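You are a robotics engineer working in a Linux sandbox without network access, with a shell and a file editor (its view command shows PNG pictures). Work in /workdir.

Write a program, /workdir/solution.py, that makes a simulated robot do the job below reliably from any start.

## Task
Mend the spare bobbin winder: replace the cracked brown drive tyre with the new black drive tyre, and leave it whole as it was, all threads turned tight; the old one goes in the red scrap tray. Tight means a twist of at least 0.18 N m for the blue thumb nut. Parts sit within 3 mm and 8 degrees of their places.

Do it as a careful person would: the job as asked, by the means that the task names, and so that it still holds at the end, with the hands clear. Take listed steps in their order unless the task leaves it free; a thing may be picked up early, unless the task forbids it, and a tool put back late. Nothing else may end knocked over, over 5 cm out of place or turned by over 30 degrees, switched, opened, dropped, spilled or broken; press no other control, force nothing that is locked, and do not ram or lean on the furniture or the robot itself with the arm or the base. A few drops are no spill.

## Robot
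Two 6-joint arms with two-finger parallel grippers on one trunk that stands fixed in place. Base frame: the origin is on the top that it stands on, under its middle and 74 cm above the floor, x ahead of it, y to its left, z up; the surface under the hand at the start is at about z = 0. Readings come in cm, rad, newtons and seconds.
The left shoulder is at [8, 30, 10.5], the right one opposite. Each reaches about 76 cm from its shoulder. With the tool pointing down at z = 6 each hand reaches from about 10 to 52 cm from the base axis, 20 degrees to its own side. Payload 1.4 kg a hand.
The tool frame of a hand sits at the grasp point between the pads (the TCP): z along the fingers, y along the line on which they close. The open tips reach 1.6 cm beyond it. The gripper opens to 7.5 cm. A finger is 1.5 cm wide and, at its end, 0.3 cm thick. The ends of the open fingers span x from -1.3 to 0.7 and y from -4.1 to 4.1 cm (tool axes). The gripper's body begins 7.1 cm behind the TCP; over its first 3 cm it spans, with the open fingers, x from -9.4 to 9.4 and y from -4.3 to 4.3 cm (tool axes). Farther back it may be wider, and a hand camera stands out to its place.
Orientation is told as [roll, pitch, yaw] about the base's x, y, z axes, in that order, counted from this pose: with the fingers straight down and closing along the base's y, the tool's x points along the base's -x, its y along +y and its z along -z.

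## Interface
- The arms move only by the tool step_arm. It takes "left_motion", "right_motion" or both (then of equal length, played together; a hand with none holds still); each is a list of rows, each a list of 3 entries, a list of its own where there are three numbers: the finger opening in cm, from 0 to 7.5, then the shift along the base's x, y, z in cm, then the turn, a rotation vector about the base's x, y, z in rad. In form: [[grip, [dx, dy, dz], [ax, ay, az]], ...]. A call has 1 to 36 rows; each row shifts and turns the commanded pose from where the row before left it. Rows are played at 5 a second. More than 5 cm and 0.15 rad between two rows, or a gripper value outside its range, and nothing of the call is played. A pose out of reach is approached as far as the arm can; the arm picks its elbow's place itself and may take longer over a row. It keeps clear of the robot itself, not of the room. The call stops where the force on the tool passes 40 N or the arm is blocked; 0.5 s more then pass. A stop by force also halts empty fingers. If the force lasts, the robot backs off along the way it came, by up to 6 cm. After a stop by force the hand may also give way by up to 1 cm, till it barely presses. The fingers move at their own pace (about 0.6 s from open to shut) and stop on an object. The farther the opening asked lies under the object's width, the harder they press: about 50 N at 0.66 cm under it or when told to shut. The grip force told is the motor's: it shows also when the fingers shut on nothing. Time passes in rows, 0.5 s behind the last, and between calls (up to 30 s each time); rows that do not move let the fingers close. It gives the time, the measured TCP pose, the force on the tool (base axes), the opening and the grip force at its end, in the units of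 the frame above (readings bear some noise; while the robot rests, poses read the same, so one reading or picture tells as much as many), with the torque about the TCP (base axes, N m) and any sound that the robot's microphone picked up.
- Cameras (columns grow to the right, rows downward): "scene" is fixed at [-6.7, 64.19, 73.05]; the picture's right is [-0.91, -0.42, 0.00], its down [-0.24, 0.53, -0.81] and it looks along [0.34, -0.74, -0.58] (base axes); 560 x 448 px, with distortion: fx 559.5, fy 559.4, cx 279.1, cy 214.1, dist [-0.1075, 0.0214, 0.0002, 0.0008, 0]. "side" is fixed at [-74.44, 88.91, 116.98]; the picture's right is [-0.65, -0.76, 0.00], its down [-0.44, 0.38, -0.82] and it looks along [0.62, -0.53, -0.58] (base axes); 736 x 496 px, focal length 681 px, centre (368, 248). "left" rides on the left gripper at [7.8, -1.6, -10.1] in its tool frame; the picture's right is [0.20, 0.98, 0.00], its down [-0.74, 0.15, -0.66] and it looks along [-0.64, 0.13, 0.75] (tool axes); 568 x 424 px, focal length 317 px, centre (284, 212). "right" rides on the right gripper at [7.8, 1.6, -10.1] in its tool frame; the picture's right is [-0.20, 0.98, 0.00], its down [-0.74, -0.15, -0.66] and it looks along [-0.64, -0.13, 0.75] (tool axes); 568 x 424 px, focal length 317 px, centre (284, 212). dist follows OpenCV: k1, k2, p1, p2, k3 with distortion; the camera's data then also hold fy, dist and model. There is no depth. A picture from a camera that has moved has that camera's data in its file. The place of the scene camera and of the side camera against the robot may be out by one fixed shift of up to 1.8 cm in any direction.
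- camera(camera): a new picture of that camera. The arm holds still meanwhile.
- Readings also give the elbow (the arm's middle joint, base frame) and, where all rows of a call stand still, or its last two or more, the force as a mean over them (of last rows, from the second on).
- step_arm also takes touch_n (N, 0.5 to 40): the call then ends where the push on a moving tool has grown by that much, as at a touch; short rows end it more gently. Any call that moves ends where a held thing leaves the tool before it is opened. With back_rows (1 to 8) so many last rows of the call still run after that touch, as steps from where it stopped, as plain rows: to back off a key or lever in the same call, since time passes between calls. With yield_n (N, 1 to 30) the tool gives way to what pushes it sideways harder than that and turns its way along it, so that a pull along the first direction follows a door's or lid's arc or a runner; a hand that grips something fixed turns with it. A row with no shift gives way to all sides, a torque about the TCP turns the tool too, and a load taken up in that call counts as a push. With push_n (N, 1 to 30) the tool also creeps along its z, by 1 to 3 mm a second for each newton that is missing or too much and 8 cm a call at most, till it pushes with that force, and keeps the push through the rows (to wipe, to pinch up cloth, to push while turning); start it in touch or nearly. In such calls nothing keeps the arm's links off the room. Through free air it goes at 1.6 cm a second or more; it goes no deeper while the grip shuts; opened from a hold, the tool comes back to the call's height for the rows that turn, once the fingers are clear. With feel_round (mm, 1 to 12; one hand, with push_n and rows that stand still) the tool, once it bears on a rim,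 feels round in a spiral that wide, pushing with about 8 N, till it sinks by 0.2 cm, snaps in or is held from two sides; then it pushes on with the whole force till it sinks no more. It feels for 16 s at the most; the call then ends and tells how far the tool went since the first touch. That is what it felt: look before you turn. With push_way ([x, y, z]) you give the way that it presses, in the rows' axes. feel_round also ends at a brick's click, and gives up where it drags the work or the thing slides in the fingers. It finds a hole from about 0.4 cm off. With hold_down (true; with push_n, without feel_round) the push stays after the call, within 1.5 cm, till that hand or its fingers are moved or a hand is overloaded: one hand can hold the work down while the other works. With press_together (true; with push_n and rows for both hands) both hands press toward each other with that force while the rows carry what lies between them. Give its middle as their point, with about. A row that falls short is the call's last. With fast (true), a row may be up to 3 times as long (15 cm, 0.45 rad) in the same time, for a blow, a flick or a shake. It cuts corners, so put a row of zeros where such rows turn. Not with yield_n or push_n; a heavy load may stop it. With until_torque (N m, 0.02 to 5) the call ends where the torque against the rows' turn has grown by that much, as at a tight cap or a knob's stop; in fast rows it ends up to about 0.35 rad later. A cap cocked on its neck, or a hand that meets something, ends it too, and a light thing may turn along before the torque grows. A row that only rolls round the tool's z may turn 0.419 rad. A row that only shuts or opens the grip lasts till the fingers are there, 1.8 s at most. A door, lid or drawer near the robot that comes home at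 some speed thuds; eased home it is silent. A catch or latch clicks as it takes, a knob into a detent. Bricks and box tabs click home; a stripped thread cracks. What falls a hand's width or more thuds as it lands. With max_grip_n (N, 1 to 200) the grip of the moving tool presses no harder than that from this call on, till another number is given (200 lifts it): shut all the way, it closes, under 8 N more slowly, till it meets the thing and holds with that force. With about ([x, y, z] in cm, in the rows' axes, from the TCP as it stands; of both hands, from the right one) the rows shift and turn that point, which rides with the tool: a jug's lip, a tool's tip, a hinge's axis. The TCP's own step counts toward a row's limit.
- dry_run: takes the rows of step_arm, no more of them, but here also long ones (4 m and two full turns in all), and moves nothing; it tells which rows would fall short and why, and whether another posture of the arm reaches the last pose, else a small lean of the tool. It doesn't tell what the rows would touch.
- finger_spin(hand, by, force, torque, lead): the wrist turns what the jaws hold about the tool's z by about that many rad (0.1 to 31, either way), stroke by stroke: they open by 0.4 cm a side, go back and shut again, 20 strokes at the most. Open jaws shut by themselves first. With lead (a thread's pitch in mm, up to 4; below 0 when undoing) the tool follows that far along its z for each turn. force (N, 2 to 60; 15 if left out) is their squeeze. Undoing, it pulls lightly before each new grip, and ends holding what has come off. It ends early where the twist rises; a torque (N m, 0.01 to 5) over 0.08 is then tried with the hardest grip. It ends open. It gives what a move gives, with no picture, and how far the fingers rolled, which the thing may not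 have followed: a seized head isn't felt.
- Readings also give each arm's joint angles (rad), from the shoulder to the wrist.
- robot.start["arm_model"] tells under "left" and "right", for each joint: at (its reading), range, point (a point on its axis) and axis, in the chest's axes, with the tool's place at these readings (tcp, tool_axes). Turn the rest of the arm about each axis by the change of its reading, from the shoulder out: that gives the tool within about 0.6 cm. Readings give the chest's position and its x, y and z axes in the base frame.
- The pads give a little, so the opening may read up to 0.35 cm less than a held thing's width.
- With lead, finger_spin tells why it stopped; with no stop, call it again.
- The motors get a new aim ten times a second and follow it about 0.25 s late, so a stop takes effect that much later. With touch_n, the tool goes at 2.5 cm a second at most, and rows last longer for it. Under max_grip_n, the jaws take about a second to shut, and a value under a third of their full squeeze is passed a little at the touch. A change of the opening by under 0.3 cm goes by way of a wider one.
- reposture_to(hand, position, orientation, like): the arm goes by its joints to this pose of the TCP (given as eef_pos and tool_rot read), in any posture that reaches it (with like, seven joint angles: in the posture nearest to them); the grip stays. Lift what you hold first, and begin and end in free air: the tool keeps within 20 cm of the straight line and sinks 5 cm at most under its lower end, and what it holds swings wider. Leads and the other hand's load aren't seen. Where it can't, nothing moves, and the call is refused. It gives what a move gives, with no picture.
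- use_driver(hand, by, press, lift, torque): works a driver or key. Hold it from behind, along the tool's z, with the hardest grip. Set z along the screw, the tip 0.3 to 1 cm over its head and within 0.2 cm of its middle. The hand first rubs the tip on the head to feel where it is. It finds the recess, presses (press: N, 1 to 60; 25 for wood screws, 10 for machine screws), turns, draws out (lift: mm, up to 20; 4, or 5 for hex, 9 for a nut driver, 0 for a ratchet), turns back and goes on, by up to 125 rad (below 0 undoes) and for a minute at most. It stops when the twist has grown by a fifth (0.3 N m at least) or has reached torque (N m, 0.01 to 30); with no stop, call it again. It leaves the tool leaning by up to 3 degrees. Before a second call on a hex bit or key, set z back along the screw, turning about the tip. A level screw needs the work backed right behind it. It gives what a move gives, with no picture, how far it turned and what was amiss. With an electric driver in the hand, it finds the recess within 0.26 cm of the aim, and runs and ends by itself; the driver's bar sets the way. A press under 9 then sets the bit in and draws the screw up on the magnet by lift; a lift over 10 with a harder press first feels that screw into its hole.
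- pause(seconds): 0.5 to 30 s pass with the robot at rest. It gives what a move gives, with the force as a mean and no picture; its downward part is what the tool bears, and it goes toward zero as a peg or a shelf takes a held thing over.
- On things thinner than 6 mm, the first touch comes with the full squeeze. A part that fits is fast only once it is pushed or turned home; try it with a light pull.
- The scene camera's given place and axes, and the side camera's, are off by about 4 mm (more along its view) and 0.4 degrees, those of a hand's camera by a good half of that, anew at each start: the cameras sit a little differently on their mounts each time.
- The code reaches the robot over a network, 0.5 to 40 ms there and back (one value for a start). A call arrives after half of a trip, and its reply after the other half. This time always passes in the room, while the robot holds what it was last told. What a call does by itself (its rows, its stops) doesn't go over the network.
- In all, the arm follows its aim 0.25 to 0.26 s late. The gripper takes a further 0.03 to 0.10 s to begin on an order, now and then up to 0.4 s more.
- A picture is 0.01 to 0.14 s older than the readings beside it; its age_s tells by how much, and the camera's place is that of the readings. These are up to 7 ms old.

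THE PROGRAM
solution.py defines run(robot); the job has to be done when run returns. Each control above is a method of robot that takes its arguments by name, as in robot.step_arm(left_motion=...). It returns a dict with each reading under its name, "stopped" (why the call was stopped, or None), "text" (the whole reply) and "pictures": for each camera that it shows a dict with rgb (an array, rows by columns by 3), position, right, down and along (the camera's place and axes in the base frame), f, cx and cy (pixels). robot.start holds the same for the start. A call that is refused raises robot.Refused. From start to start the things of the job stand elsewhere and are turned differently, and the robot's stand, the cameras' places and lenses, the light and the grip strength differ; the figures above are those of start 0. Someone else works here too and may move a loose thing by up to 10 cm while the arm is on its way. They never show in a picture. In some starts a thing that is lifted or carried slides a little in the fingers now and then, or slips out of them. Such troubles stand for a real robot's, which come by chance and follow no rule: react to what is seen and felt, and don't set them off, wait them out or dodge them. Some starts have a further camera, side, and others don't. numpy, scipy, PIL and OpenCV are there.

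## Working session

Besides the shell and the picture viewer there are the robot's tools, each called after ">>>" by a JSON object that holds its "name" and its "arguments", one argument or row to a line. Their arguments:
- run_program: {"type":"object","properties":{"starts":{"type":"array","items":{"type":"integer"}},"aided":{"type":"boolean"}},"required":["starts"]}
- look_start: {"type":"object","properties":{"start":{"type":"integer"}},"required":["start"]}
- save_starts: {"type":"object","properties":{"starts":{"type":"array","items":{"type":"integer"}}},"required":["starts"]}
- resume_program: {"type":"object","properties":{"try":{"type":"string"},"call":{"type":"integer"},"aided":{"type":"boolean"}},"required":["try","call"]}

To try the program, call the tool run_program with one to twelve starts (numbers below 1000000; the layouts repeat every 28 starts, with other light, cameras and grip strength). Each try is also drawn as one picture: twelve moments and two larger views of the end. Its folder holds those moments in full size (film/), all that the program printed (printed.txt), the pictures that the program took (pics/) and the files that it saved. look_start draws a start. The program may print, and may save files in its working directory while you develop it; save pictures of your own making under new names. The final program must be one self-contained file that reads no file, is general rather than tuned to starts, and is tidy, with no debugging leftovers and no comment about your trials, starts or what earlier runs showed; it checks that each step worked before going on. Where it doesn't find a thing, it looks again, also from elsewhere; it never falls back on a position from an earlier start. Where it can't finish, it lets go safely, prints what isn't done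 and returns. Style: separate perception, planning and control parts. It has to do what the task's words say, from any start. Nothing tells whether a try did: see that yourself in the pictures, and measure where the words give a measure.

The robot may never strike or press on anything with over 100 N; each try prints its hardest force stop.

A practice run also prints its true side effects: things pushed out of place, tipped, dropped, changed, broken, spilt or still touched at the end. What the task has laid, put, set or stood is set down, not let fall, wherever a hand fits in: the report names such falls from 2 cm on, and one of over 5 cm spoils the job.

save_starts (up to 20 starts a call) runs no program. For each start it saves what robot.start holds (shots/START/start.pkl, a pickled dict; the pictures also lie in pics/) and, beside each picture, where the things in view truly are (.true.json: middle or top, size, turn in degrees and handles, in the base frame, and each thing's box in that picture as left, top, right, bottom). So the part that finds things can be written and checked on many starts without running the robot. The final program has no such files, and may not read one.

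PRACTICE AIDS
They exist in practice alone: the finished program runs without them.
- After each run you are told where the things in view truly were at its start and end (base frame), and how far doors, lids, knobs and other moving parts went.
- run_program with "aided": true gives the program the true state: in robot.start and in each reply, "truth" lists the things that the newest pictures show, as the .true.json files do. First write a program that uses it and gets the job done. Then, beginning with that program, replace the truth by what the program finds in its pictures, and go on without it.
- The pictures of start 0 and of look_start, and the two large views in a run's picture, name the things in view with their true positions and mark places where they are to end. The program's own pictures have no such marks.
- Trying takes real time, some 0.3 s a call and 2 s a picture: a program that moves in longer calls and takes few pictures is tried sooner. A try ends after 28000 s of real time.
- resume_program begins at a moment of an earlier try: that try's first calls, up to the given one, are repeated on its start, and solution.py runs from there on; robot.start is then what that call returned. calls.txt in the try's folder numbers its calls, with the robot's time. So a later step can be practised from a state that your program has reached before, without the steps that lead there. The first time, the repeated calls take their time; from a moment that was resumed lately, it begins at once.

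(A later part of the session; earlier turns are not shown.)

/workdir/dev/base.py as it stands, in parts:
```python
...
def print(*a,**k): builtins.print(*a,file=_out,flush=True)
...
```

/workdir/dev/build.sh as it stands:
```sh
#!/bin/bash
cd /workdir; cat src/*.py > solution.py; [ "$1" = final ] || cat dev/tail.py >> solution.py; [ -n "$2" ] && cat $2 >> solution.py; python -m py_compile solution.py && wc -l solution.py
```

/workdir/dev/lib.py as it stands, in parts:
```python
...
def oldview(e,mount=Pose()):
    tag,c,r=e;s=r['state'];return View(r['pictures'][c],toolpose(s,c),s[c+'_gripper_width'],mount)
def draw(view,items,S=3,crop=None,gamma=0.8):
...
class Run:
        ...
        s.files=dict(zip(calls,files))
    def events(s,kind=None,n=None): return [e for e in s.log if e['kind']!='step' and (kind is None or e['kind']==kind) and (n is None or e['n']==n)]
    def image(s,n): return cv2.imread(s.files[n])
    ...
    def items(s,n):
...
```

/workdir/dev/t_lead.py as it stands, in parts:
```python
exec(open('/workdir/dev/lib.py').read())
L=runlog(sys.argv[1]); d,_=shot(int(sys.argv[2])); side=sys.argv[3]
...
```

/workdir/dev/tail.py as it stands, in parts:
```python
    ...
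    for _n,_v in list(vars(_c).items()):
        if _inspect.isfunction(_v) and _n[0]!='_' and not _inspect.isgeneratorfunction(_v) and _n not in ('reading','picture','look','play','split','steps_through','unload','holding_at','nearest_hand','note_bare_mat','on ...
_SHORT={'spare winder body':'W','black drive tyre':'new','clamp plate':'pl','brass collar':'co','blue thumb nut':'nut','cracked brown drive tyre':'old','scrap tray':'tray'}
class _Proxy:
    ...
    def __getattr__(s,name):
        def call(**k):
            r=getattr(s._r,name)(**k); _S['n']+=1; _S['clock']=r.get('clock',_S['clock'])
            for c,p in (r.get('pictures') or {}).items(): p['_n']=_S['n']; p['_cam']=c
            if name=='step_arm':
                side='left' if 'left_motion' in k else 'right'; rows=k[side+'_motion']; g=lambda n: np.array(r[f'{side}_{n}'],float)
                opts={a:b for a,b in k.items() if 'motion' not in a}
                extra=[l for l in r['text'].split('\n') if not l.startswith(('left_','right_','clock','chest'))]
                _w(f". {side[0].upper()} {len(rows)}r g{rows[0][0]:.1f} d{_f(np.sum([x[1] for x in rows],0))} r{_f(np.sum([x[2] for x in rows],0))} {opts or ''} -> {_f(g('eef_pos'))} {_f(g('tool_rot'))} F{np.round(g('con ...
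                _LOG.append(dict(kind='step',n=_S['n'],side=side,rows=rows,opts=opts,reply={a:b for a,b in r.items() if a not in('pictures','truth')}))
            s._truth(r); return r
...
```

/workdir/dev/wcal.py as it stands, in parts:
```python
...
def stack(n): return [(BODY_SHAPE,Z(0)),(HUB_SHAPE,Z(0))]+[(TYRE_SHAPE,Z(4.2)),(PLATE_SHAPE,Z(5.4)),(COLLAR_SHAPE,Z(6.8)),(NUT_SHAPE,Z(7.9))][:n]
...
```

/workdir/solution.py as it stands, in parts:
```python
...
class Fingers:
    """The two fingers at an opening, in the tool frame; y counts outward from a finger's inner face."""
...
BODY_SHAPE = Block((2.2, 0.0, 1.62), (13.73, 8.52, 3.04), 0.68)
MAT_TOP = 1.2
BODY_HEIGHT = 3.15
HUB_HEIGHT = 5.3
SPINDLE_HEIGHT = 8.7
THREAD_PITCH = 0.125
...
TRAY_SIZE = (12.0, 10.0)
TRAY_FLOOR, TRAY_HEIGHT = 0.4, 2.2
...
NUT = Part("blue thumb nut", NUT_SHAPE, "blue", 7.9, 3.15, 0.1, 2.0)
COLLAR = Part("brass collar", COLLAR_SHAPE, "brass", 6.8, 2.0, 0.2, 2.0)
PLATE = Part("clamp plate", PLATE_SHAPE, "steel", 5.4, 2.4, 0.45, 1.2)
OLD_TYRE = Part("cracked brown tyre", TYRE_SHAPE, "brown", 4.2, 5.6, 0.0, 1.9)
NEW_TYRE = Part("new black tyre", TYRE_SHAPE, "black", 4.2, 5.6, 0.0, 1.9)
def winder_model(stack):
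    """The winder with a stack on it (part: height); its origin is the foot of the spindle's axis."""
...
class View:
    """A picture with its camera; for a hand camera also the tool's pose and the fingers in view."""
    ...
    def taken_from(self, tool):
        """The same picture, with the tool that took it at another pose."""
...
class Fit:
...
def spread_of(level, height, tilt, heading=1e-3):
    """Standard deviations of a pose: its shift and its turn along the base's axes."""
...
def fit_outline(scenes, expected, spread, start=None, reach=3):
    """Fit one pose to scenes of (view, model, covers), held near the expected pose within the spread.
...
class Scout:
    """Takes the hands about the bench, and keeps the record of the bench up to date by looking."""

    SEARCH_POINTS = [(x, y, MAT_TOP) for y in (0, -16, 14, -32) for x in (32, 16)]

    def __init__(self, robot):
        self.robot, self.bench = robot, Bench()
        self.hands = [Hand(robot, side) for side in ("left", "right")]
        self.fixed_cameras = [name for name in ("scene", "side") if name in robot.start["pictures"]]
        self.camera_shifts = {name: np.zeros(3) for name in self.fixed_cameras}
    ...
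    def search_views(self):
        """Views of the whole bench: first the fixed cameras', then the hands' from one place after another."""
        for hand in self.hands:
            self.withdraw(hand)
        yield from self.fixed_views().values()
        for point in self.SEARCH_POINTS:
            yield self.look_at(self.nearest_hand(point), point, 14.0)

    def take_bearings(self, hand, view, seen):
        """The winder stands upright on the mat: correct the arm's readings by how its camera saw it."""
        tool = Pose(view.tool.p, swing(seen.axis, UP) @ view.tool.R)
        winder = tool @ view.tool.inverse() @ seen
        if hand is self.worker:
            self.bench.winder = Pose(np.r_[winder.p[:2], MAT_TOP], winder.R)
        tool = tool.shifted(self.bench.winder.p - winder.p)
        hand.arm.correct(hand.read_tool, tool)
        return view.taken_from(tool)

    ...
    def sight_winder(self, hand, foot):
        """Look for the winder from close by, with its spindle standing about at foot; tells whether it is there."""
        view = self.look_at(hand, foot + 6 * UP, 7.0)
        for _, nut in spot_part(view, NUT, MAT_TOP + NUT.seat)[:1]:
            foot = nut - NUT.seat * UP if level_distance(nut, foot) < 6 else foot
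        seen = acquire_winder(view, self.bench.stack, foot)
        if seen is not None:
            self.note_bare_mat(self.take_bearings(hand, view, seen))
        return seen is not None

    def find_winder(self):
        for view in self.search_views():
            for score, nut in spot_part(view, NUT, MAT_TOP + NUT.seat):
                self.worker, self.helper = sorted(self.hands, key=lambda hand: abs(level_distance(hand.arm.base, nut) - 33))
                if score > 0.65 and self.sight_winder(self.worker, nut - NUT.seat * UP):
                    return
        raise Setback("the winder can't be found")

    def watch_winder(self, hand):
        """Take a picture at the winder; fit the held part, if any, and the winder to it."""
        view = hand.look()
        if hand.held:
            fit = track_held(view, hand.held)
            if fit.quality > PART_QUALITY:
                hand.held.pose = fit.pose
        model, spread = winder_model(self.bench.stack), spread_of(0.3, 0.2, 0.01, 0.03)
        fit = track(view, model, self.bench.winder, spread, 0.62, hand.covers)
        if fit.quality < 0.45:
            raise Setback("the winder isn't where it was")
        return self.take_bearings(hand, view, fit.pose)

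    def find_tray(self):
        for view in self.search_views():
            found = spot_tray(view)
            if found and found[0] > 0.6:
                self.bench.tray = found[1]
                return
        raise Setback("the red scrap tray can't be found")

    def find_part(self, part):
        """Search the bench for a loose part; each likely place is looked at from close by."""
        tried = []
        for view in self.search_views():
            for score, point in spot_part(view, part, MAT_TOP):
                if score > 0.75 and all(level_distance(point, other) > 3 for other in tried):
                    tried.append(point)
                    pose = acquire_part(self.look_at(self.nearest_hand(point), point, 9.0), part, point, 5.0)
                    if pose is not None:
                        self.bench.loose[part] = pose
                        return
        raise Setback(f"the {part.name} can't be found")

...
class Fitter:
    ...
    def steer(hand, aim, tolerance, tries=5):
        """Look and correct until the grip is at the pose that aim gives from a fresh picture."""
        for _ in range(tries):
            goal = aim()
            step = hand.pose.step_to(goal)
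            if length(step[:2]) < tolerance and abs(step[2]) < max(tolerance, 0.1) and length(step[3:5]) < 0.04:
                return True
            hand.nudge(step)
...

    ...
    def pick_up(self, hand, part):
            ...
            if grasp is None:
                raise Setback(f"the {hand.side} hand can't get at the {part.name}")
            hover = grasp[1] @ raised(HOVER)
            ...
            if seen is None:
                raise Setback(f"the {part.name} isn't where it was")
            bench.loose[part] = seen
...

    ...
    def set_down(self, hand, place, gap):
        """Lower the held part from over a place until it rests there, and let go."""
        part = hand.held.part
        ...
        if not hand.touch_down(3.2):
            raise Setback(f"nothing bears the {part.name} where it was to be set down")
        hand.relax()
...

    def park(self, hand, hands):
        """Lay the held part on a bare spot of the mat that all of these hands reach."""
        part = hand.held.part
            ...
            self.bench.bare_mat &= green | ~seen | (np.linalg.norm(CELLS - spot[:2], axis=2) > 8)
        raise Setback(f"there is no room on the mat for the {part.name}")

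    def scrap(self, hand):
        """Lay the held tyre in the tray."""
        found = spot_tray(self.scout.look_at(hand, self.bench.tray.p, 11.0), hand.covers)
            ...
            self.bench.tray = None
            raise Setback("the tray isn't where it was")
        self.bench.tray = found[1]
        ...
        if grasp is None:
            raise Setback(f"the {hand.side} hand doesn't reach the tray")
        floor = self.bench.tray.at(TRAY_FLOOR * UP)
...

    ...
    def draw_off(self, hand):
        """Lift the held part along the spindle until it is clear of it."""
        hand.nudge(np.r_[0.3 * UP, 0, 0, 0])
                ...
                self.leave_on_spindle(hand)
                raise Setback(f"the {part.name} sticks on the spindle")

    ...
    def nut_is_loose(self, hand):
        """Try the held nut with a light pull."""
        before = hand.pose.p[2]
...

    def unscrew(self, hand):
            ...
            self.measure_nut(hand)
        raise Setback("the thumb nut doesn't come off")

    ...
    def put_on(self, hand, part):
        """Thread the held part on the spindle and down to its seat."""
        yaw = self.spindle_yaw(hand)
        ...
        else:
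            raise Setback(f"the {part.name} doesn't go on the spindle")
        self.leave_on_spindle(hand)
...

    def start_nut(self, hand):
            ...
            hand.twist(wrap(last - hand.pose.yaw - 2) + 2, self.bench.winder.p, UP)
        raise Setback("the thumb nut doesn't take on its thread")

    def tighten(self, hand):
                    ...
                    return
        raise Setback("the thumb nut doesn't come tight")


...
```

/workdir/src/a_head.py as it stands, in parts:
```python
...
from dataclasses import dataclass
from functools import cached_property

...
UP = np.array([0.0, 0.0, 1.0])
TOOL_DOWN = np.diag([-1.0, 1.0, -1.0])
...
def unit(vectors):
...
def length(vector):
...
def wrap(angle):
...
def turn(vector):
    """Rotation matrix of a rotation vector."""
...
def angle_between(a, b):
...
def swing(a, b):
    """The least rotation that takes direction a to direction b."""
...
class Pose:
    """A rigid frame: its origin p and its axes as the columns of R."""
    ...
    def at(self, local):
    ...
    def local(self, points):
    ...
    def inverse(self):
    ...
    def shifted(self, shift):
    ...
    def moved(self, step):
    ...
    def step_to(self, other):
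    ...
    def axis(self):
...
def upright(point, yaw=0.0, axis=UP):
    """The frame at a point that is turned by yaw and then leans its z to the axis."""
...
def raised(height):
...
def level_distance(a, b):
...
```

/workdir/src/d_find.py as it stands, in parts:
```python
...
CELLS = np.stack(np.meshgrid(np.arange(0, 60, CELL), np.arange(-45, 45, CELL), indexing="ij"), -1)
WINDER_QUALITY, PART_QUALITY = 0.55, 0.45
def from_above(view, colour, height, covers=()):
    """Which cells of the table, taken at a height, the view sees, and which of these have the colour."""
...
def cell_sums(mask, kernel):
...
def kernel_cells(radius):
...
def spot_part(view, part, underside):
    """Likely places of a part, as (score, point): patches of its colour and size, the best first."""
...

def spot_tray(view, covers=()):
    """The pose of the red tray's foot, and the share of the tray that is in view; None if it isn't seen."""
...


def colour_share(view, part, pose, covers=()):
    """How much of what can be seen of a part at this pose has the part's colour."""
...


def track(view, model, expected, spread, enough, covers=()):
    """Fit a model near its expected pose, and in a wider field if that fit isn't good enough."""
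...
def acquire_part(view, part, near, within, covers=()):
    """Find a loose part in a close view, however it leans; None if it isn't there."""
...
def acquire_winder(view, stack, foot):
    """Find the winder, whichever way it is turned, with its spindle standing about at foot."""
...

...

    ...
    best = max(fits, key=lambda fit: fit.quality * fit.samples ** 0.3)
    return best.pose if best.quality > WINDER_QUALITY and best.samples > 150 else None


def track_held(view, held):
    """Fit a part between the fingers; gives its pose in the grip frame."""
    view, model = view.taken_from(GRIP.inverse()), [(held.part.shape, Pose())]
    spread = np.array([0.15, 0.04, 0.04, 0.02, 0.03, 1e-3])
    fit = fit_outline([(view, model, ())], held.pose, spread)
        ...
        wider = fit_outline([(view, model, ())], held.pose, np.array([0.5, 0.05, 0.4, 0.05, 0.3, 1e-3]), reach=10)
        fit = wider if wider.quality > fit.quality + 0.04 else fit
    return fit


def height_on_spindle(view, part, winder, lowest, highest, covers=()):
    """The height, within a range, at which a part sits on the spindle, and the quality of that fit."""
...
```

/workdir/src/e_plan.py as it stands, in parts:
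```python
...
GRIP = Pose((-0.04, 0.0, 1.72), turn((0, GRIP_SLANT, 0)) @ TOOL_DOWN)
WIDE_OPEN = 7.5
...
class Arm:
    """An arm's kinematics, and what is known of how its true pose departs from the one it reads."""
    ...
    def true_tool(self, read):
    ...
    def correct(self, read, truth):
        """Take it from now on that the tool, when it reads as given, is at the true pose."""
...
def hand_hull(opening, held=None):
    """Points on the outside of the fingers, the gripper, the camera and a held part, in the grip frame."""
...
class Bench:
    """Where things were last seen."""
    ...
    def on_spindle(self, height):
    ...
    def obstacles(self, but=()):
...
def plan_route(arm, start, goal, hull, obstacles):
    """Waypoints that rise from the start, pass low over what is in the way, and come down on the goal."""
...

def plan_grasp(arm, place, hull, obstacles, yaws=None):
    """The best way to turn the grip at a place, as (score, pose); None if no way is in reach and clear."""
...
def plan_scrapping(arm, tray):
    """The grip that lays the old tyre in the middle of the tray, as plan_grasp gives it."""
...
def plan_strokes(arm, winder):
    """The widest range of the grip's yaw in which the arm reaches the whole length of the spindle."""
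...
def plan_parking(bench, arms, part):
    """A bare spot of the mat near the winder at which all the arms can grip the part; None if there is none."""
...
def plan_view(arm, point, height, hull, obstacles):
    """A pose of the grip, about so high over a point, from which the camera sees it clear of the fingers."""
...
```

View /workdir/pics/m.png

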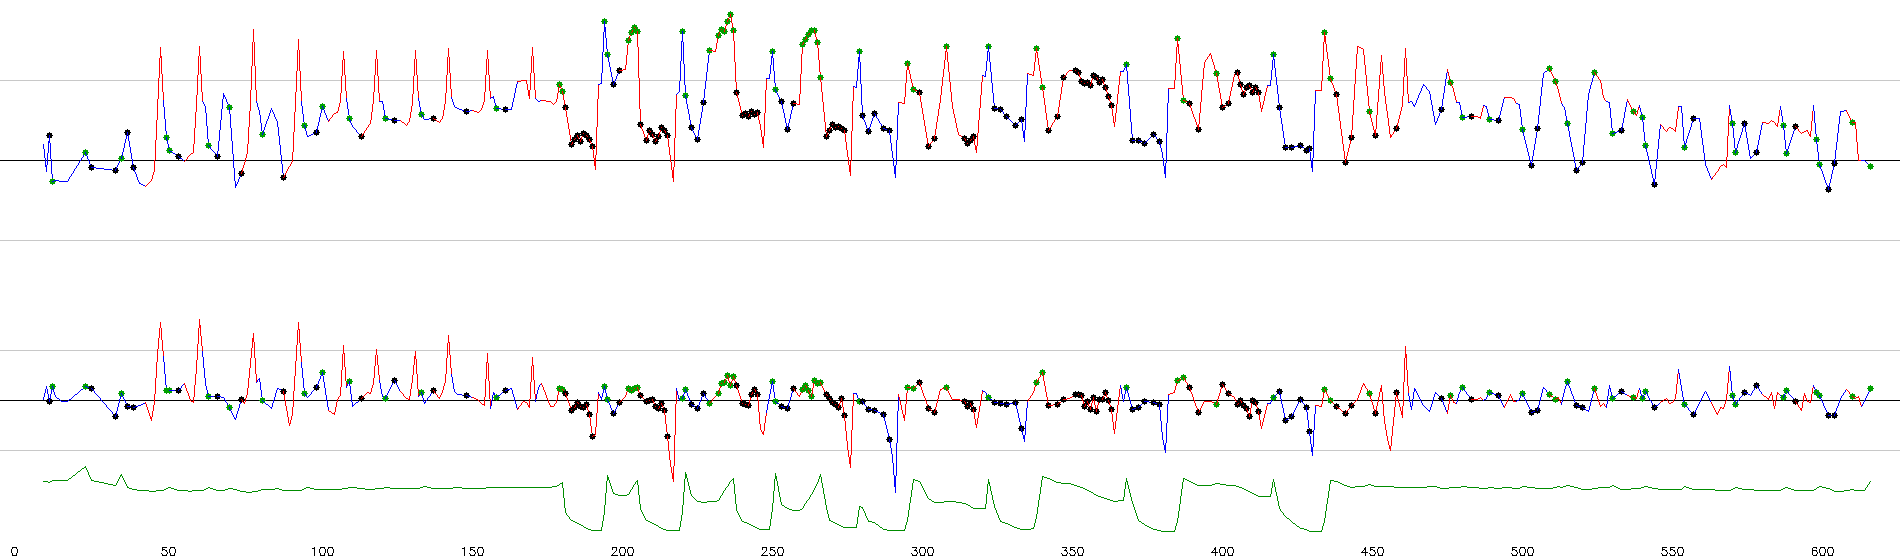

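```bash
cd /workdir; cat > src/f_hand.py <<'E'
# ======================================================================================================
# Control: one hand
# ======================================================================================================

class Setback(Exception):
    """A step didn't work and may be tried again."""


@dataclass
class Held:
    part: Part
    pose: Pose    # in the grip frame
    width: float  # between the fingers


class Hand:
    """Moves one grip frame, allowing for the soft joints, and takes that hand's pictures.

    A joint moves only once its command leads it by more than its friction; a lead beyond that presses.
    """

    ROW_SHIFT, ROW_TURN, MOST_ROWS = 2.0, 0.13, 36

    def __init__(self, robot, side):
        self.robot, self.side, self.reply = robot, side, robot.start
        self.arm = Arm(robot.start["arm_model"][side], np.array(robot.start["chest position"]))
        self.opening, self.held = WIDE_OPEN, None
        self.home = self.pose
        camera = self.read_tool.inverse() @ View(robot.start["pictures"][side]).camera
        self.mount = Pose((7.81, np.copysign(1.62, camera.p[1]), -10.03), camera.R)
        self.friction, self.lead = np.zeros(6), np.zeros(6)

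    # ---- readings ----

    def reading(self, name):
        return np.array(self.reply[f"{self.side}_{name}"], float)

    @property
    def read_tool(self):
        axes = Rotation.from_euler("xyz", self.reading("tool_rot")).as_matrix() @ TOOL_DOWN
        return Pose(self.reading("eef_pos"), axes)

    @property
    def pose(self):
        return self.arm.true_tool(self.read_tool) @ GRIP

    @property
    def joints(self):
        return self.reading("joint angles")[Arm.MOVING]

    @property
    def width(self):
        return float(self.reading("gripper_width"))

    @property
    def hull(self):
        return hand_hull(max(self.width, self.opening), self.held)

    @property
    def covers(self):
        return [(self.held.part.shape, self.pose @ self.held.pose)] if self.held else []

    def holding_at(self, point, axis, yaw):
        """The pose of the grip, turned to about this yaw, that puts the held part at a point along an axis."""
        grip = upright((0, 0, 0), yaw, axis) @ Pose(R=swing(self.held.pose.axis, UP))
        return grip.shifted(point - grip.at(self.held.pose.p))

    def picture(self):
        return self.robot.camera(camera=self.side)["pictures"][self.side]

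    def look(self):
        """Take a picture; a held part's seat in the fingers is measured anew from it."""
        view = View(self.picture(), self.arm.true_tool(self.read_tool), self.width, self.mount)
        if self.held:
            fit = track_held(view, self.held)
            if fit.quality > PART_QUALITY:
                self.held.pose = fit.pose
        return view

    # ---- moving ----

    def play(self, steps, **options):
        """Play steps of the tool's command; tells whether they all ran."""
        totals = np.cumsum([np.zeros(6)] + list(steps), axis=0)
        steps = np.diff(np.c_[totals[:, :3].round(2), totals[:, 3:].round(3)], axis=0)
        for first in range(0, len(steps), self.MOST_ROWS):
            batch = steps[first:first + self.MOST_ROWS]
            aim = self.read_tool.moved(self.arm.jacobian(self.joints) @ self.lead)
            for step in batch:
                aim = aim.moved(step)
            rows = [[float(self.opening), step[:3].tolist(), step[3:].tolist()] for step in batch]
            self.reply = self.robot.step_arm(**{f"{self.side}_motion": rows}, **options)
            self.lead = np.linalg.pinv(self.arm.jacobian(self.joints)) @ self.read_tool.step_to(aim)
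            cut_short = self.reply["stopped"] is not None or "out of reach" in self.reply["text"]
            if cut_short:
                self.lead = np.zeros(6)
            if self.held and self.width < self.held.width - 0.6:
                part, self.held = self.held.part, None
                raise Setback(f"the {part.name} slipped out of the fingers")
            if cut_short:
                return False
        return True

    def split(self, step, shift=4.5, angle=0.145):
        count = int(max(length(step[:3]) / shift, length(step[3:]) / angle)) + 1
        return [step / count] * count

    def steps_through(self, poses, pace=ROW_TURN):
        """Steps of the command that take the grip through the poses, led ahead by what friction swallows."""
        tool, joints, steps = self.read_tool, self.joints, []
        aim, trail = tool.moved(self.arm.jacobian(joints) @ self.lead), np.clip(self.lead, -self.friction, self.friction)
        for pose in poses:
            for step in self.split(tool.step_to(self.arm.read_tool(pose)), self.ROW_SHIFT, pace):
                tool, jacobian = tool.moved(step), self.arm.jacobian(joints)
                change = np.linalg.pinv(jacobian, 1e-3) @ step
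                joints = joints + change
                trail += (0.85 * np.sign(change) * self.friction - trail) * np.minimum(np.abs(change) / 0.002, 1.0)
                target = tool.moved(jacobian @ trail)
                steps += self.split(aim.step_to(target))
                aim = target
        return steps

    def follow(self, poses):
        """Go through free air by way of the poses."""
        if not self.play(self.steps_through(poses)):
            reason = self.reply["stopped"] or "out of reach"
            self.play([np.zeros(6)] * 3)
            if length(self.pose.p - poses[-1].p) > 1.5:
                raise Setback(f"the {self.side} arm stopped on its way ({reason})")
        self.lead = np.clip(self.lead, -self.friction, self.friction)

    def nudge(self, shift):
        self.play(self.steps_through([self.pose.shifted(shift)]))

    def push(self, shift):
        """Shift the command alone, whether or not the hand follows."""
        self.play(self.split(np.r_[shift, 0, 0, 0], self.ROW_SHIFT))

    def feel_along(self, way, most, stride=0.35):
        """Go a way in short steps, by so much at most, until something holds the hand back; tells whether it does."""
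        start, lag, forces = self.pose.p, 0.0, []
        while (self.pose.p - start) @ way < most:
            before = self.pose.p
            (self.push if forces else self.nudge)(stride * way)
            lag = max(0.7 * lag + stride - (self.pose.p - before) @ way, 0.0)
            forces.append(-self.reading("contact_force") @ way)
            if len(forces) > 1 and (lag > 0.42 or lag > 0.25 and forces[-1] > np.median(forces[:-1]) + 3.0):
                return True
        return False

    def relax(self):
        """Bring the command back to where the hand is, so that it presses on nothing."""
        self.play(self.split(-self.arm.jacobian(self.joints) @ self.lead))

    def screw(self, angle, pace=ROW_TURN, press=0.0, **options):
        """Turn the held nut about its upright axis, following its thread; tells whether it turned all the way."""
        start, centre, poses = self.pose, self.pose.at(self.held.pose.p), []
        for part in np.linspace(0, angle, int(abs(angle) / (0.97 * pace)) + 2)[1:]:
            spin, rise = turn(part * UP), THREAD_PITCH * part / (2 * np.pi) - press
            poses.append(Pose(centre + spin @ (start.p - centre) + rise * UP, spin @ start.R))
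        return self.play(self.steps_through(poses, pace), **options)

    # ---- gripping ----

    def set_opening(self, opening, **options):
        self.opening = float(np.clip(opening, 0, WIDE_OPEN))
        self.play([np.zeros(6)], **options)

    def close_on(self, part, pose, squeeze):
        """Shut the fingers on a part that was seen at the pose."""
        self.set_opening(0, max_grip_n=squeeze)
        if not -0.5 < self.width - part.width < 0.2:
            self.set_opening(max(self.width, part.width) + 2)
            raise Setback(f"the fingers didn't close on the {part.name}")
        inside = self.pose.inverse() @ pose
        self.held = Held(part, Pose(inside.p * (1, 0, 1), inside.R), self.width)

    def let_go(self, gap):
        self.relax()
        self.held = None
        self.set_opening(self.width + gap)

    def calibrate(self):
        """Measure the joints' friction, and how the camera sits against the fingers."""
        change = 0.05 * np.array([1, -1, 1, -0.8, 0.8, 1])
        leads = []
        for sense in (1, -1, 1, -1):
            self.play([self.arm.jacobian(self.joints + sense * change / 2) @ (sense * change / 4)] * 4)
            leads.append(self.lead)
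        self.friction = np.clip(np.abs(np.diff(leads, axis=0)).mean(0) / 2, 0.002, 0.025)
        self.lead = -np.sign(change) * self.friction
        scenes = []
        for opening in (2.0, 4.5, WIDE_OPEN):
            self.set_opening(opening)
            scenes.append((View(self.picture(), Pose(), mount=self.mount), [(Fingers(self.width), Pose())], ()))
        fit = fit_outline(scenes, Pose(), spread_of(0.2, 0.2, 0.003, 0.003), reach=8)
        if fit.quality > 0.5:
            self.mount = fit.pose.inverse() @ self.mount


E
python - <<'E'
def sub(f,a,b):
    s=open(f).read(); assert a in s,(f,a); open(f,'w').write(s.replace(a,b,1))
f='/workdir/src/d_find.py'
s=open(f).read(); a=s.index('def spot_tray'); b=s.index('def colour_share')
s=s[:a]+'''def best_rectangle(evidence, size):
    """The place and turn of a rectangle that covers the most evidence, as (mean evidence, pose on the mat)."""
    (x, y), best = kernel_cells(length(size) / 2), None
    for yaw in np.arange(0, np.pi, np.pi / 24):
        along, across = x * np.cos(yaw) + y * np.sin(yaw), y * np.cos(yaw) - x * np.sin(yaw)
        kernel = (np.abs(along) < size[0] / 2) & (np.abs(across) < size[1] / 2)
        score = cell_sums(evidence, kernel / kernel.sum())
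        cell = np.unravel_index(np.argmax(score), score.shape)
        if best is None or score[cell] > best[0]:
            best = float(score[cell]), upright(np.r_[CELLS[cell], MAT_TOP], yaw)
    return best


def spot_tray(view, covers=()):
    """The share of the red tray that shows in a view, and the pose of its foot."""
    seen, red = from_above(view, "red", MAT_TOP + TRAY_HEIGHT - 0.6, covers)
    filled = cv2.morphologyEx(red.astype(np.uint8), cv2.MORPH_CLOSE, np.ones((5, 5), np.uint8)) > 0
    return best_rectangle(filled - 0.35 * (seen & ~filled), np.add(TRAY_SIZE, 0.4))


def spot_winder(view, near, within):
    """The two places at which the spindle may stand, going by the grey body on the green mat."""
    grey, green = (from_above(view, colour, MAT_TOP + BODY_HEIGHT / 2)[1] for colour in ("grey", "green"))
    close = np.linalg.norm(CELLS - near[:2], axis=2) < within + 8
    score, body = best_rectangle(close * (grey - 1.0 * green), 2 * BODY_SHAPE.half[:2] + 1)
    return [body.at((side * BODY_SHAPE.middle[0], 0, 0)) for side in (-1, 1)] if score > 0.2 else []


'''+s[b:]
open(f,'w').write(s)
sub(f,'''    return best.pose if best.quality > WINDER_QUALITY and best.samples > 150 else None''','''    return best if best.samples > 150 else Fit(best.pose, 0.0, 0)''')
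sub(f,'spread = np.array([0.15, 0.04, 0.04, 0.02, 0.03, 1e-3])','spread = np.array([0.15, 0.04, 0.1, 0.02, 0.03, 1e-3])')
sub(f,'fit.quality + 0.04 else fit','fit.quality + 0.1 else fit')
sub('/workdir/src/e_plan.py','''def plan_grasp(''','''def plan_swivel(start, goal, angle):
    """Waypoints from one pose to another close by that turn about the upright the long way, by about the angle."""
    angle += wrap(goal.yaw - start.yaw - angle)
    return [upright(start.p + share * (goal.p - start.p), start.yaw + share * angle,
                    unit(start.axis + share * (goal.axis - start.axis)))
            for share in np.linspace(0, 1, int(abs(angle) / 0.125) + 2)[1:]]


def plan_grasp(''')
sub('/workdir/dev/tail.py',"r=getattr(s._r,name)(**k);","t0=_time.time(); c0=_S['clock']; r=getattr(s._r,name)(**k); _LOG.append(dict(kind='time',n=_S['n']+1,name=name,real=_time.time()-t0,sim=r.get('clock',c0)-c0));")
sub('/workdir/dev/tail.py',"('left_','right_','clock','chest')","('left_','right_','clock','chest','left joints','right joints')")
sub('/workdir/dev/tail.py',"if _S.setdefault('usual',extra)!=extra else ''","if not r['stopped'] or len(extra)>1 else ''")
sub('/workdir/dev/tail.py',"'follow','push',","'follow','push','nudge','relax','set_opening','grasp_for',")
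sub('/workdir/dev/lib.py',"e['kind']!='step' and","e['kind'] not in ('step','time') and")
E
cat > src/g_job.py <<'E'
# ======================================================================================================
# Control: getting about and looking
# ======================================================================================================

class Scout:
    """Takes the hands about the bench, and keeps the record of the bench up to date by looking."""

    SEARCH_POINTS = [(x, y, MAT_TOP) for y in (0, -16, 14, -32) for x in (34, 18)]

    def __init__(self, robot):
        self.robot, self.bench = robot, Bench()
        self.hands = [Hand(robot, side) for side in ("left", "right")]
        self.camera_shifts = {name: np.zeros(3) for name in ("scene", "side") if name in robot.start["pictures"]}
        self.worker, self.helper = self.hands

    def travel(self, hand, goal):
        for other in self.hands:
            if other is not hand:
                self.withdraw(other)
        hand.follow(plan_route(hand.arm, hand.pose, goal, hand.hull, self.bench.obstacles()))

    def withdraw(self, hand):
        if length(hand.pose.p - hand.home.p) > 4:
            hand.follow(plan_route(hand.arm, hand.pose, hand.home, hand.hull, self.bench.obstacles()))

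    def look_at(self, hand, point, height):
        if not hand.held:
            hand.opening = WIDE_OPEN
        self.travel(hand, plan_view(hand.arm, np.asarray(point, float), height, hand.hull, self.bench.obstacles()))
        return hand.look()

    def nearest_hand(self, point):
        return min(self.hands, key=lambda hand: level_distance(hand.arm.base, point))

    def fixed_view(self, name):
        view = View(self.robot.camera(camera=name)["pictures"][name])
        view.camera = view.camera.shifted(self.camera_shifts[name])
        return view

    def search_views(self):
        """Views of the whole bench: first the fixed cameras', then the hands' from one place after another."""
        for hand in self.hands:
            self.withdraw(hand)
        yield from map(self.fixed_view, self.camera_shifts)
        for point in self.SEARCH_POINTS:
            yield self.look_at(self.nearest_hand(point), point, 14.0)

    def take_bearings(self, hand, view, seen):
        """The winder stands upright on the mat: correct the arm's readings by how its camera saw it."""
        tool = Pose(view.tool.p, swing(seen.axis, UP) @ view.tool.R)
        winder = tool @ view.tool.inverse() @ seen
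        if hand is self.worker or level_distance(winder.p, self.bench.winder.p) > 3.5:
            self.bench.winder = Pose(np.r_[winder.p[:2], MAT_TOP], winder.R)
        tool = tool.shifted(self.bench.winder.p - winder.p)
        hand.arm.correct(hand.read_tool, tool)
        return view.taken_from(tool)

    def note_bare_mat(self, view):
        self.bench.bare_mat |= from_above(view, "green", MAT_TOP)[1]

    def spindle_feet(self, view, near, within):
        """Places at which the spindle may stand, going by one view."""
        nuts = spot_part(view, NUT, MAT_TOP + NUT.seat) if NUT in self.bench.stack else []
        feet = [nut - NUT.seat * UP for score, nut in nuts if score > 0.7]
        return [foot for foot in feet if level_distance(foot, near) < within] or spot_winder(view, near, within)

    def sight_winder(self, hand, foot):
        """Look for the winder from close by, with its spindle standing about at foot; tells whether it is there."""
        view = self.look_at(hand, foot + 6 * UP, 7.0)
        best = None
        for guess in self.spindle_feet(view, foot, 6.0) + [foot]:
            fit = acquire_winder(view, self.bench.stack, guess)
            best = fit if best is None or fit.quality > best.quality else best
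            if best.quality > 0.7:
                break
        if best.quality > WINDER_QUALITY:
            self.note_bare_mat(self.take_bearings(hand, view, best.pose))
        return best.quality > WINDER_QUALITY

    def find_winder(self):
        if self.bench.winder is not None and self.sight_winder(self.worker, self.bench.winder.p):
            return
        near, within = (CELLS.mean((0, 1)), 40.0) if self.bench.winder is None else (self.bench.winder.p, 15.0)
        for view in self.search_views():
            for foot in self.spindle_feet(view, near, within):
                if not any(hand.held for hand in self.hands):
                    self.worker, self.helper = sorted(self.hands, key=lambda hand: abs(level_distance(hand.arm.base, foot) - 33))
                if self.sight_winder(self.worker, foot):
                    return
        raise Setback("the winder can't be found")

    def watch_winder(self, hand):
        """Take a picture at the winder, and take the hand's bearings from it."""
        view = hand.look()
        model, spread = winder_model(self.bench.stack), spread_of(0.3, 0.2, 0.01, 0.03)
        fit = track(view, model, self.bench.winder, spread, 0.72, hand.covers)
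        if fit.quality < 0.5:
            raise Setback("the winder isn't where it was")
        return self.take_bearings(hand, view, fit.pose)

    def find_tray(self):
        for view in self.search_views():
            share, tray = spot_tray(view)
            if share > 0.6:
                self.bench.tray = tray
                return
        raise Setback("the red scrap tray can't be found")

    def find_part(self, part):
        """Search the bench for a loose part; each likely place is looked at from close by."""
        tried = []
        for view in self.search_views():
            for score, point in spot_part(view, part, MAT_TOP):
                if score > 0.7 and all(level_distance(point, other) > 3 for other in tried):
                    tried.append(point)
                    pose = acquire_part(self.look_at(self.nearest_hand(point), point, 9.0), part, point, 5.0)
                    if pose is not None:
                        self.bench.loose[part] = pose
                        return
        raise Setback(f"the {part.name} can't be found")

    def survey(self):
        views = {name: self.fixed_view(name) for name in self.camera_shifts}
        self.find_winder()
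        for name, view in views.items():
            for _, nut in spot_part(view, NUT, MAT_TOP + NUT.seat):
                if level_distance(nut, self.bench.winder.p) < 4:
                    self.camera_shifts[name] += self.bench.on_spindle(NUT.seat).p - nut
                    view.camera = view.camera.shifted(self.bench.on_spindle(NUT.seat).p - nut)
                    self.note_bare_mat(view)


# ======================================================================================================
# Control: handling the parts
# ======================================================================================================

SQUEEZE = 30.0
HOVER = 4.5


def steer(hand, aim, tolerance, tries=4):
    """Look and correct until the grip is at the pose that aim gives from a fresh picture."""
    for _ in range(tries):
        goal = aim()
        step = hand.pose.step_to(goal)
        if length(step[:2]) < tolerance and abs(step[2]) < max(tolerance, 0.13) and length(step[3:5]) < 0.04:
            return True
        hand.follow([goal])
    return False


class Carrier:
    """Picks loose parts up from the bench and sets them down."""

    def __init__(self, scout):
        self.scout, self.bench = scout, scout.bench

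    def grasp_for(self, hand, part):
        place = self.bench.loose[part] @ raised(part.tip_height)
        if angle_between(place.axis, UP) < 0.12:
            place = Pose(place.p)
        return plan_grasp(hand.arm, place, hand_hull(part.width + part.gap), self.bench.obstacles(but=(part,)))

    def pick_up(self, hand, part):
        bench = self.bench
        hand.opening = WIDE_OPEN
        for looks in range(4):
            grasp = self.grasp_for(hand, part)
            if grasp is None:
                raise Setback(f"the {hand.side} hand can't get at the {part.name}")
            grip = grasp[1]
            hover = grip @ raised(HOVER)
            if looks and length(hover.p - hand.pose.p) < 2.0 and length(hand.pose.step_to(hover)[3:]) < 0.45:
                break
            self.scout.travel(hand, hover)
            seen = acquire_part(hand.look(), part, bench.loose.pop(part).p, 12.0)
            if seen is None:
                raise Setback(f"the {part.name} isn't where it was")
            bench.loose[part] = seen

        def over_part(height):
            fit = track(hand.look(), [(part.shape, Pose())], bench.loose[part], spread_of(0.3, 0.15, 0.02), 0.6)
            if fit.quality < PART_QUALITY:
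                raise Setback(f"the {part.name} isn't where it was")
            bench.loose[part] = fit.pose
            return Pose(fit.pose.p + height * grip.axis, grip.R)

        hand.opening = min(part.width + part.gap, WIDE_OPEN)
        hand.follow([grip @ raised(part.shape.height + 0.5)])
        steer(hand, lambda: over_part(part.shape.height + 0.4), 0.25)
        hand.follow([Pose(bench.loose[part].p + (part.tip_height + 0.4) * grip.axis, grip.R)])
        hand.feel_along(-grip.axis, 1.2)
        hand.relax()
        step = hand.pose.local(over_part(part.tip_height).p)
        if abs(step[0]) > 0.45 or abs(step[2]) > 0.55:
            raise Setback(f"the fingers didn't get round the {part.name}")
        hand.close_on(part, bench.loose[part], SQUEEZE)
        del bench.loose[part]
        hand.follow([hand.pose.shifted(2.0 * UP)])
        hand.look()

    def set_down(self, hand, place, gap):
        """Lower the held part from over a place until it rests there, and let go."""
        part = hand.held.part
        hand.follow([hand.holding_at(place + 1.0 * UP, UP, hand.pose.yaw)])
        if not hand.feel_along(-UP, 3.2):
            raise Setback(f"nothing bears the {part.name} where it was to be set down")
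        self.bench.loose[part] = Pose((hand.pose @ hand.held.pose).p)
        hand.let_go(gap)
        hand.follow([hand.pose.shifted(HOVER * UP)])

    def park(self, hand, hands):
        """Lay the held part on a bare spot of the mat that all of these hands reach."""
        part = hand.held.part
        for _ in range(4):
            spot = plan_parking(self.bench, [each.arm for each in hands], part)
            if spot is None:
                break
            grasp = plan_grasp(hand.arm, Pose(spot + part.tip_height * UP), hand_hull(part.width + 2.2), self.bench.obstacles())
            self.scout.travel(hand, hand.holding_at(spot + 3.5 * UP, UP, grasp[1].yaw))
            seen, green = from_above(hand.look(), "green", MAT_TOP, hand.covers)
            under = np.linalg.norm(CELLS - spot[:2], axis=2) < part.shape.radius + 0.8
            if np.sum(seen & under & ~green) <= 0.1 * np.sum(seen & under):
                return self.set_down(hand, spot, part.gap)
            self.bench.bare_mat &= green | ~seen | (np.linalg.norm(CELLS - spot[:2], axis=2) > 8)
        raise Setback(f"there is no room on the mat for the {part.name}")

    def scrap(self, hand):
        """Lay the held tyre in the tray."""
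        share, tray = spot_tray(self.scout.look_at(hand, self.bench.tray.p, 11.0), hand.covers)
        self.bench.tray = tray if share > 0.5 else None
        if self.bench.tray is None:
            raise Setback("the tray isn't where it was")
        grasp = plan_scrapping(hand.arm, tray)
        if grasp is None:
            raise Setback(f"the {hand.side} hand doesn't reach the tray")
        floor = tray.at(TRAY_FLOOR * UP)
        self.scout.travel(hand, hand.holding_at(floor + 3.5 * UP, UP, grasp[1].yaw))
        spot_tray(hand.look(), hand.covers)
        self.set_down(hand, floor, 1.0)
        spot_tray(hand.look())


class Fitter:
    """Takes parts off the spindle and threads them on."""

    def __init__(self, scout):
        self.scout, self.bench = scout, scout.bench

    @property
    def hand(self):
        return self.scout.worker

    def spindle_yaw(self):
        first, last = plan_strokes(self.hand.arm, self.bench.winder)
        return float(np.clip(self.hand.arm.bearing(self.bench.winder.p), first, last))

    def on_axis(self, height, yaw):
        return upright(self.bench.on_spindle(height).p, yaw)

    def held_height(self):
        return self.bench.winder.local(self.hand.pose.at(self.hand.held.pose.p))[2]

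    def reach_round(self, part, yaw):
        """Bring the open fingers round the top part of the stack."""
        hand, height = self.hand, self.bench.stack[part] + part.tip_height

        def aim(height):
            self.scout.watch_winder(hand)
            return self.on_axis(height, yaw)

        hand.opening = WIDE_OPEN
        self.scout.travel(hand, self.on_axis(SPINDLE_HEIGHT + 2.8, yaw))
        hand.opening = min(part.width + 2.4, WIDE_OPEN)
        hand.follow([aim(SPINDLE_HEIGHT + 2.2), self.on_axis(self.bench.stack[part] + part.shape.height + 0.3, yaw)])
        steer(hand, lambda: aim(height), 0.15)

    def take_hold(self, part):
        self.hand.close_on(part, self.bench.on_spindle(self.bench.stack[part]), SQUEEZE)
        del self.bench.stack[part]

    def leave_on_spindle(self):
        self.bench.stack[self.hand.held.part] = self.held_height()
        self.hand.let_go(2.4)

    def draw_off(self):
        """Lift the held part along the spindle until it is clear of it."""
        if self.hand.feel_along(UP, SPINDLE_HEIGHT + 0.4 - self.held_height(), 0.6):
            part = self.hand.held.part
            self.leave_on_spindle()
            raise Setback(f"the {part.name} sticks on the spindle")

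    def take_off(self, part):
        self.reach_round(part, self.spindle_yaw())
        self.take_hold(part)
        self.draw_off()

    def measure(self, part):
        """Note from a fresh picture how high a part sits on the spindle."""
        view = self.scout.watch_winder(self.hand)
        self.bench.stack.pop(part, None)
        height, quality = height_on_spindle(view, part, self.bench.winder, part.seat - 0.2, part.seat + 1.2)
        if quality < PART_QUALITY:
            raise Setback(f"the {part.name} isn't on the spindle")
        self.bench.stack[part] = height
        return height

    def centre_over(self, height, yaw, tolerance, offset=0.0):
        """Steer the held part on to the spindle's axis at a height; the offset counts away from the camera."""
        def aim():
            self.scout.watch_winder(self.hand)
            return self.hand.holding_at(self.on_axis(height, yaw).at((offset, 0, 0)), UP, yaw)

        return steer(self.hand, aim, tolerance, 5)

    def bring_over_spindle(self, yaw):
        self.scout.travel(self.hand, self.hand.holding_at(self.bench.on_spindle(SPINDLE_HEIGHT + 1.5).p, UP, yaw))
        self.centre_over(SPINDLE_HEIGHT + 1.2, yaw, 0.6)

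    def put_on(self, part):
        """Thread the held part on the spindle and down to its seat."""
        hand, yaw = self.hand, self.spindle_yaw()
        self.bring_over_spindle(yaw)
        mouth, tolerance = (HUB_HEIGHT, 0.12) if part is NEW_TYRE else (SPINDLE_HEIGHT, 0.08)
        hand.follow([hand.holding_at(self.bench.on_spindle(height).p, UP, yaw) for height in (SPINDLE_HEIGHT + 0.6, mouth + 0.3)])
        for offset in (0, 0, -0.07, 0.07, -0.14, 0.14, 0):
            self.centre_over(mouth + 0.25, yaw, tolerance, offset)
            hand.feel_along(-UP, mouth - part.seat + 1.0)
            self.scout.watch_winder(hand)
            if self.held_height() < part.seat + 0.3:
                break
            hand.nudge(0.3 * UP)
        else:
            raise Setback(f"the {part.name} doesn't go on the spindle")
        self.leave_on_spindle()
        hand.follow([self.on_axis(SPINDLE_HEIGHT + 2.0, yaw)])
        if self.measure(part) > part.seat + 0.15:
            raise Setback(f"the {part.name} isn't down on its seat")
        self.bench.stack[part] = part.seat


class NutDriver(Fitter):
    """Turns the thumb nut off and on, stroke by stroke."""

    RUNNING_TORQUE, TIGHT_TORQUE = 0.15, 0.27
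    MOST_TURN = 60.0

    def is_loose(self):
        """Try the held nut with a light pull."""
        self.hand.relax()
        before = self.hand.pose.p[2]
        self.hand.nudge(0.7 * UP)
        return self.hand.pose.p[2] - before > 0.33

    def regrip(self, yaw):
        """Let go of the nut, swing the open fingers back round it to a yaw, and take hold again."""
        hand = self.hand
        bearing = hand.arm.bearing(self.bench.winder.p)
        self.leave_on_spindle()
        goal = self.on_axis(self.bench.stack[NUT] + NUT.tip_height, yaw)
        hand.follow(plan_swivel(hand.pose, goal, wrap(yaw - bearing) - wrap(hand.pose.yaw - bearing)))
        steer(hand, lambda: self.on_axis(self.measure(NUT) + NUT.tip_height, yaw), 0.28)
        self.take_hold(NUT)

    def unscrew(self):
        first, last = plan_strokes(self.hand.arm, self.bench.winder)
        self.reach_round(NUT, first)
        self.take_hold(NUT)
        for _ in range(int(self.MOST_TURN / max(last - first, 1.0))):
            nearly_off = self.held_height() > SPINDLE_HEIGHT - 0.32
            self.hand.screw(last - first)
            if nearly_off and self.is_loose():
                return self.draw_off()
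            self.regrip(first)
        raise Setback("the thumb nut doesn't come off")

    def start(self):
        """Set the held nut on the spindle, and turn it until its thread has taken."""
        hand = self.hand
        first, last = plan_strokes(hand.arm, self.bench.winder)
        self.bring_over_spindle(last)
        hand.follow([hand.holding_at(self.bench.on_spindle(SPINDLE_HEIGHT + 0.35).p, UP, last)])
        for offset in (0, 0, -0.07, 0.07, -0.14, 0.14, 0):
            self.centre_over(SPINDLE_HEIGHT + 0.3, last, 0.1, offset)
            hand.feel_along(-UP, 1.2)
            self.scout.watch_winder(hand)
            hand.screw(first - last, press=0.5, until_torque=self.RUNNING_TORQUE)
            if not self.is_loose():
                return self.regrip(last)
            goal = hand.holding_at(self.bench.on_spindle(SPINDLE_HEIGHT + 0.6).p, UP, last)
            hand.follow(plan_swivel(hand.pose, goal, (last - first) / 2))
        raise Setback("the thumb nut doesn't take on its thread")

    def tighten(self):
        """Run the nut down, and turn it until it holds against the tightening torque."""
        hand = self.hand
        first, last = plan_strokes(hand.arm, self.bench.winder)
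        if not hand.held:
            self.reach_round(NUT, last)
            self.take_hold(NUT)
        for _ in range(int(self.MOST_TURN / max(last - first, 1.0))):
            height = self.held_height()
            pace = 0.1 if height > NUT.seat + 0.15 else 0.05
            free = hand.screw(first - last, pace, press=0.2, until_torque=self.RUNNING_TORQUE)
            self.regrip(last)
            while not free and self.held_height() < NUT.seat + 0.15:
                for _ in range(3):
                    free = hand.screw(-1.0, 0.03, press=0.8, until_torque=self.TIGHT_TORQUE)
                    self.scout.watch_winder(hand)
                    if not free:
                        hand.screw(-0.5, 0.02, press=0.8, until_torque=self.TIGHT_TORQUE)
                        self.leave_on_spindle()
                        return
                    hand.relax()
                self.regrip(last)
        raise Setback("the thumb nut doesn't come tight")


# ======================================================================================================
# Control: the job
# ======================================================================================================

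class Job:
    """The steps of the repair, each of which can be begun again after a setback."""

    TRIES = 6

    def __init__(self, robot):
        self.scout = Scout(robot)
        self.bench = self.scout.bench
        self.carrier, self.fitter, self.driver = Carrier(self.scout), Fitter(self.scout), NutDriver(self.scout)

    def get_hold(self, part, wanted):
        """Get a part into the wanted hand, wherever it is; the other hand passes it over the mat if need be."""
        scout, bench = self.scout, self.bench
        holder = next((hand for hand in scout.hands if hand.held), None)
        if holder is None and part in bench.stack:
            self.driver.unscrew() if part is NUT else self.fitter.take_off(part)
            holder = scout.worker
        elif holder is None:
            if part not in bench.loose:
                scout.find_part(part)
            holder = max(scout.hands, key=lambda hand: (self.carrier.grasp_for(hand, part) is not None, hand is wanted))
            self.brief(holder)
            self.carrier.pick_up(holder, part)
        if holder is not wanted:
            self.carrier.park(holder, scout.hands)
            self.brief(wanted)
            self.carrier.pick_up(wanted, part)

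    def brief(self, hand):
        if not hand.arm.lean.any():
            self.scout.sight_winder(hand, self.bench.winder.p)

    def look_round(self):
        self.scout.survey()
        self.scout.find_tray()
        self.scout.find_part(NEW_TYRE)

    def lay_aside(self, part):
        self.get_hold(part, self.scout.worker)
        self.carrier.park(self.scout.worker, [self.scout.worker])

    def scrap(self):
        scout, bench = self.scout, self.bench
        if bench.tray is None:
            scout.find_tray()
        hand = scout.worker if plan_scrapping(scout.worker.arm, bench.tray) else scout.helper
        self.get_hold(OLD_TYRE, hand)
        self.carrier.scrap(hand)

    def fit(self, part):
        if self.bench.stack.get(part, np.inf) > part.seat + 0.15:
            self.get_hold(part, self.scout.worker)
            self.fitter.put_on(part)

    def do_up(self):
        if NUT not in self.bench.stack:
            self.get_hold(NUT, self.scout.worker)
            self.driver.start()
        self.driver.tighten()

    def recover(self):
        scout, bench = self.scout, self.bench
        for hand in scout.hands:
            if hand.held and level_distance(hand.pose.p, bench.winder.p) < 1.5 and self.fitter.held_height() < SPINDLE_HEIGHT:
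                self.fitter.leave_on_spindle()
        for name in scout.camera_shifts:
            scout.fixed_view(name)
        scout.find_winder()
        for part in (OLD_TYRE, NEW_TYRE, PLATE, COLLAR, NUT):
            if part not in bench.stack and part not in bench.loose and not any(hand.held for hand in scout.hands):
                try:
                    self.fitter.measure(part)
                except Setback:
                    pass

    def run(self):
        steps = [("look round the bench", self.look_round)]
        steps += [(f"take off the {part.name}", partial(self.lay_aside, part)) for part in (NUT, COLLAR, PLATE)]
        steps += [("lay the old tyre in the scrap tray", self.scrap)]
        steps += [(f"fit the {part.name}", partial(self.fit, part)) for part in (NEW_TYRE, PLATE, COLLAR)]
        steps += [("do up the thumb nut", self.do_up)]
        for hand in self.scout.hands:
            hand.calibrate()
        for number, (name, step) in enumerate(steps):
            for attempt in range(self.TRIES):
                try:
                    if attempt and number:
                        self.recover()
                    step()
                    break
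                except Setback as setback:
                    print(f"{name}: {setback}")
            else:
                print("Not done:", "; ".join(name for name, _ in steps[number:]))
                break
        for hand in self.scout.hands:
            self.scout.withdraw(hand)


def run(robot):
    Job(robot).run()
E
sed -i 's/from functools import cached_property/from functools import cached_property, partial/' src/a_head.py; sed -i 's/TRIES = 6/TRIES = 3/' src/g_job.py; dev/build.sh; python -m pyflakes solution.py 2>&1 | head -3
```

```text
1722 solution.py
python3.13: No module named pyflakes
```

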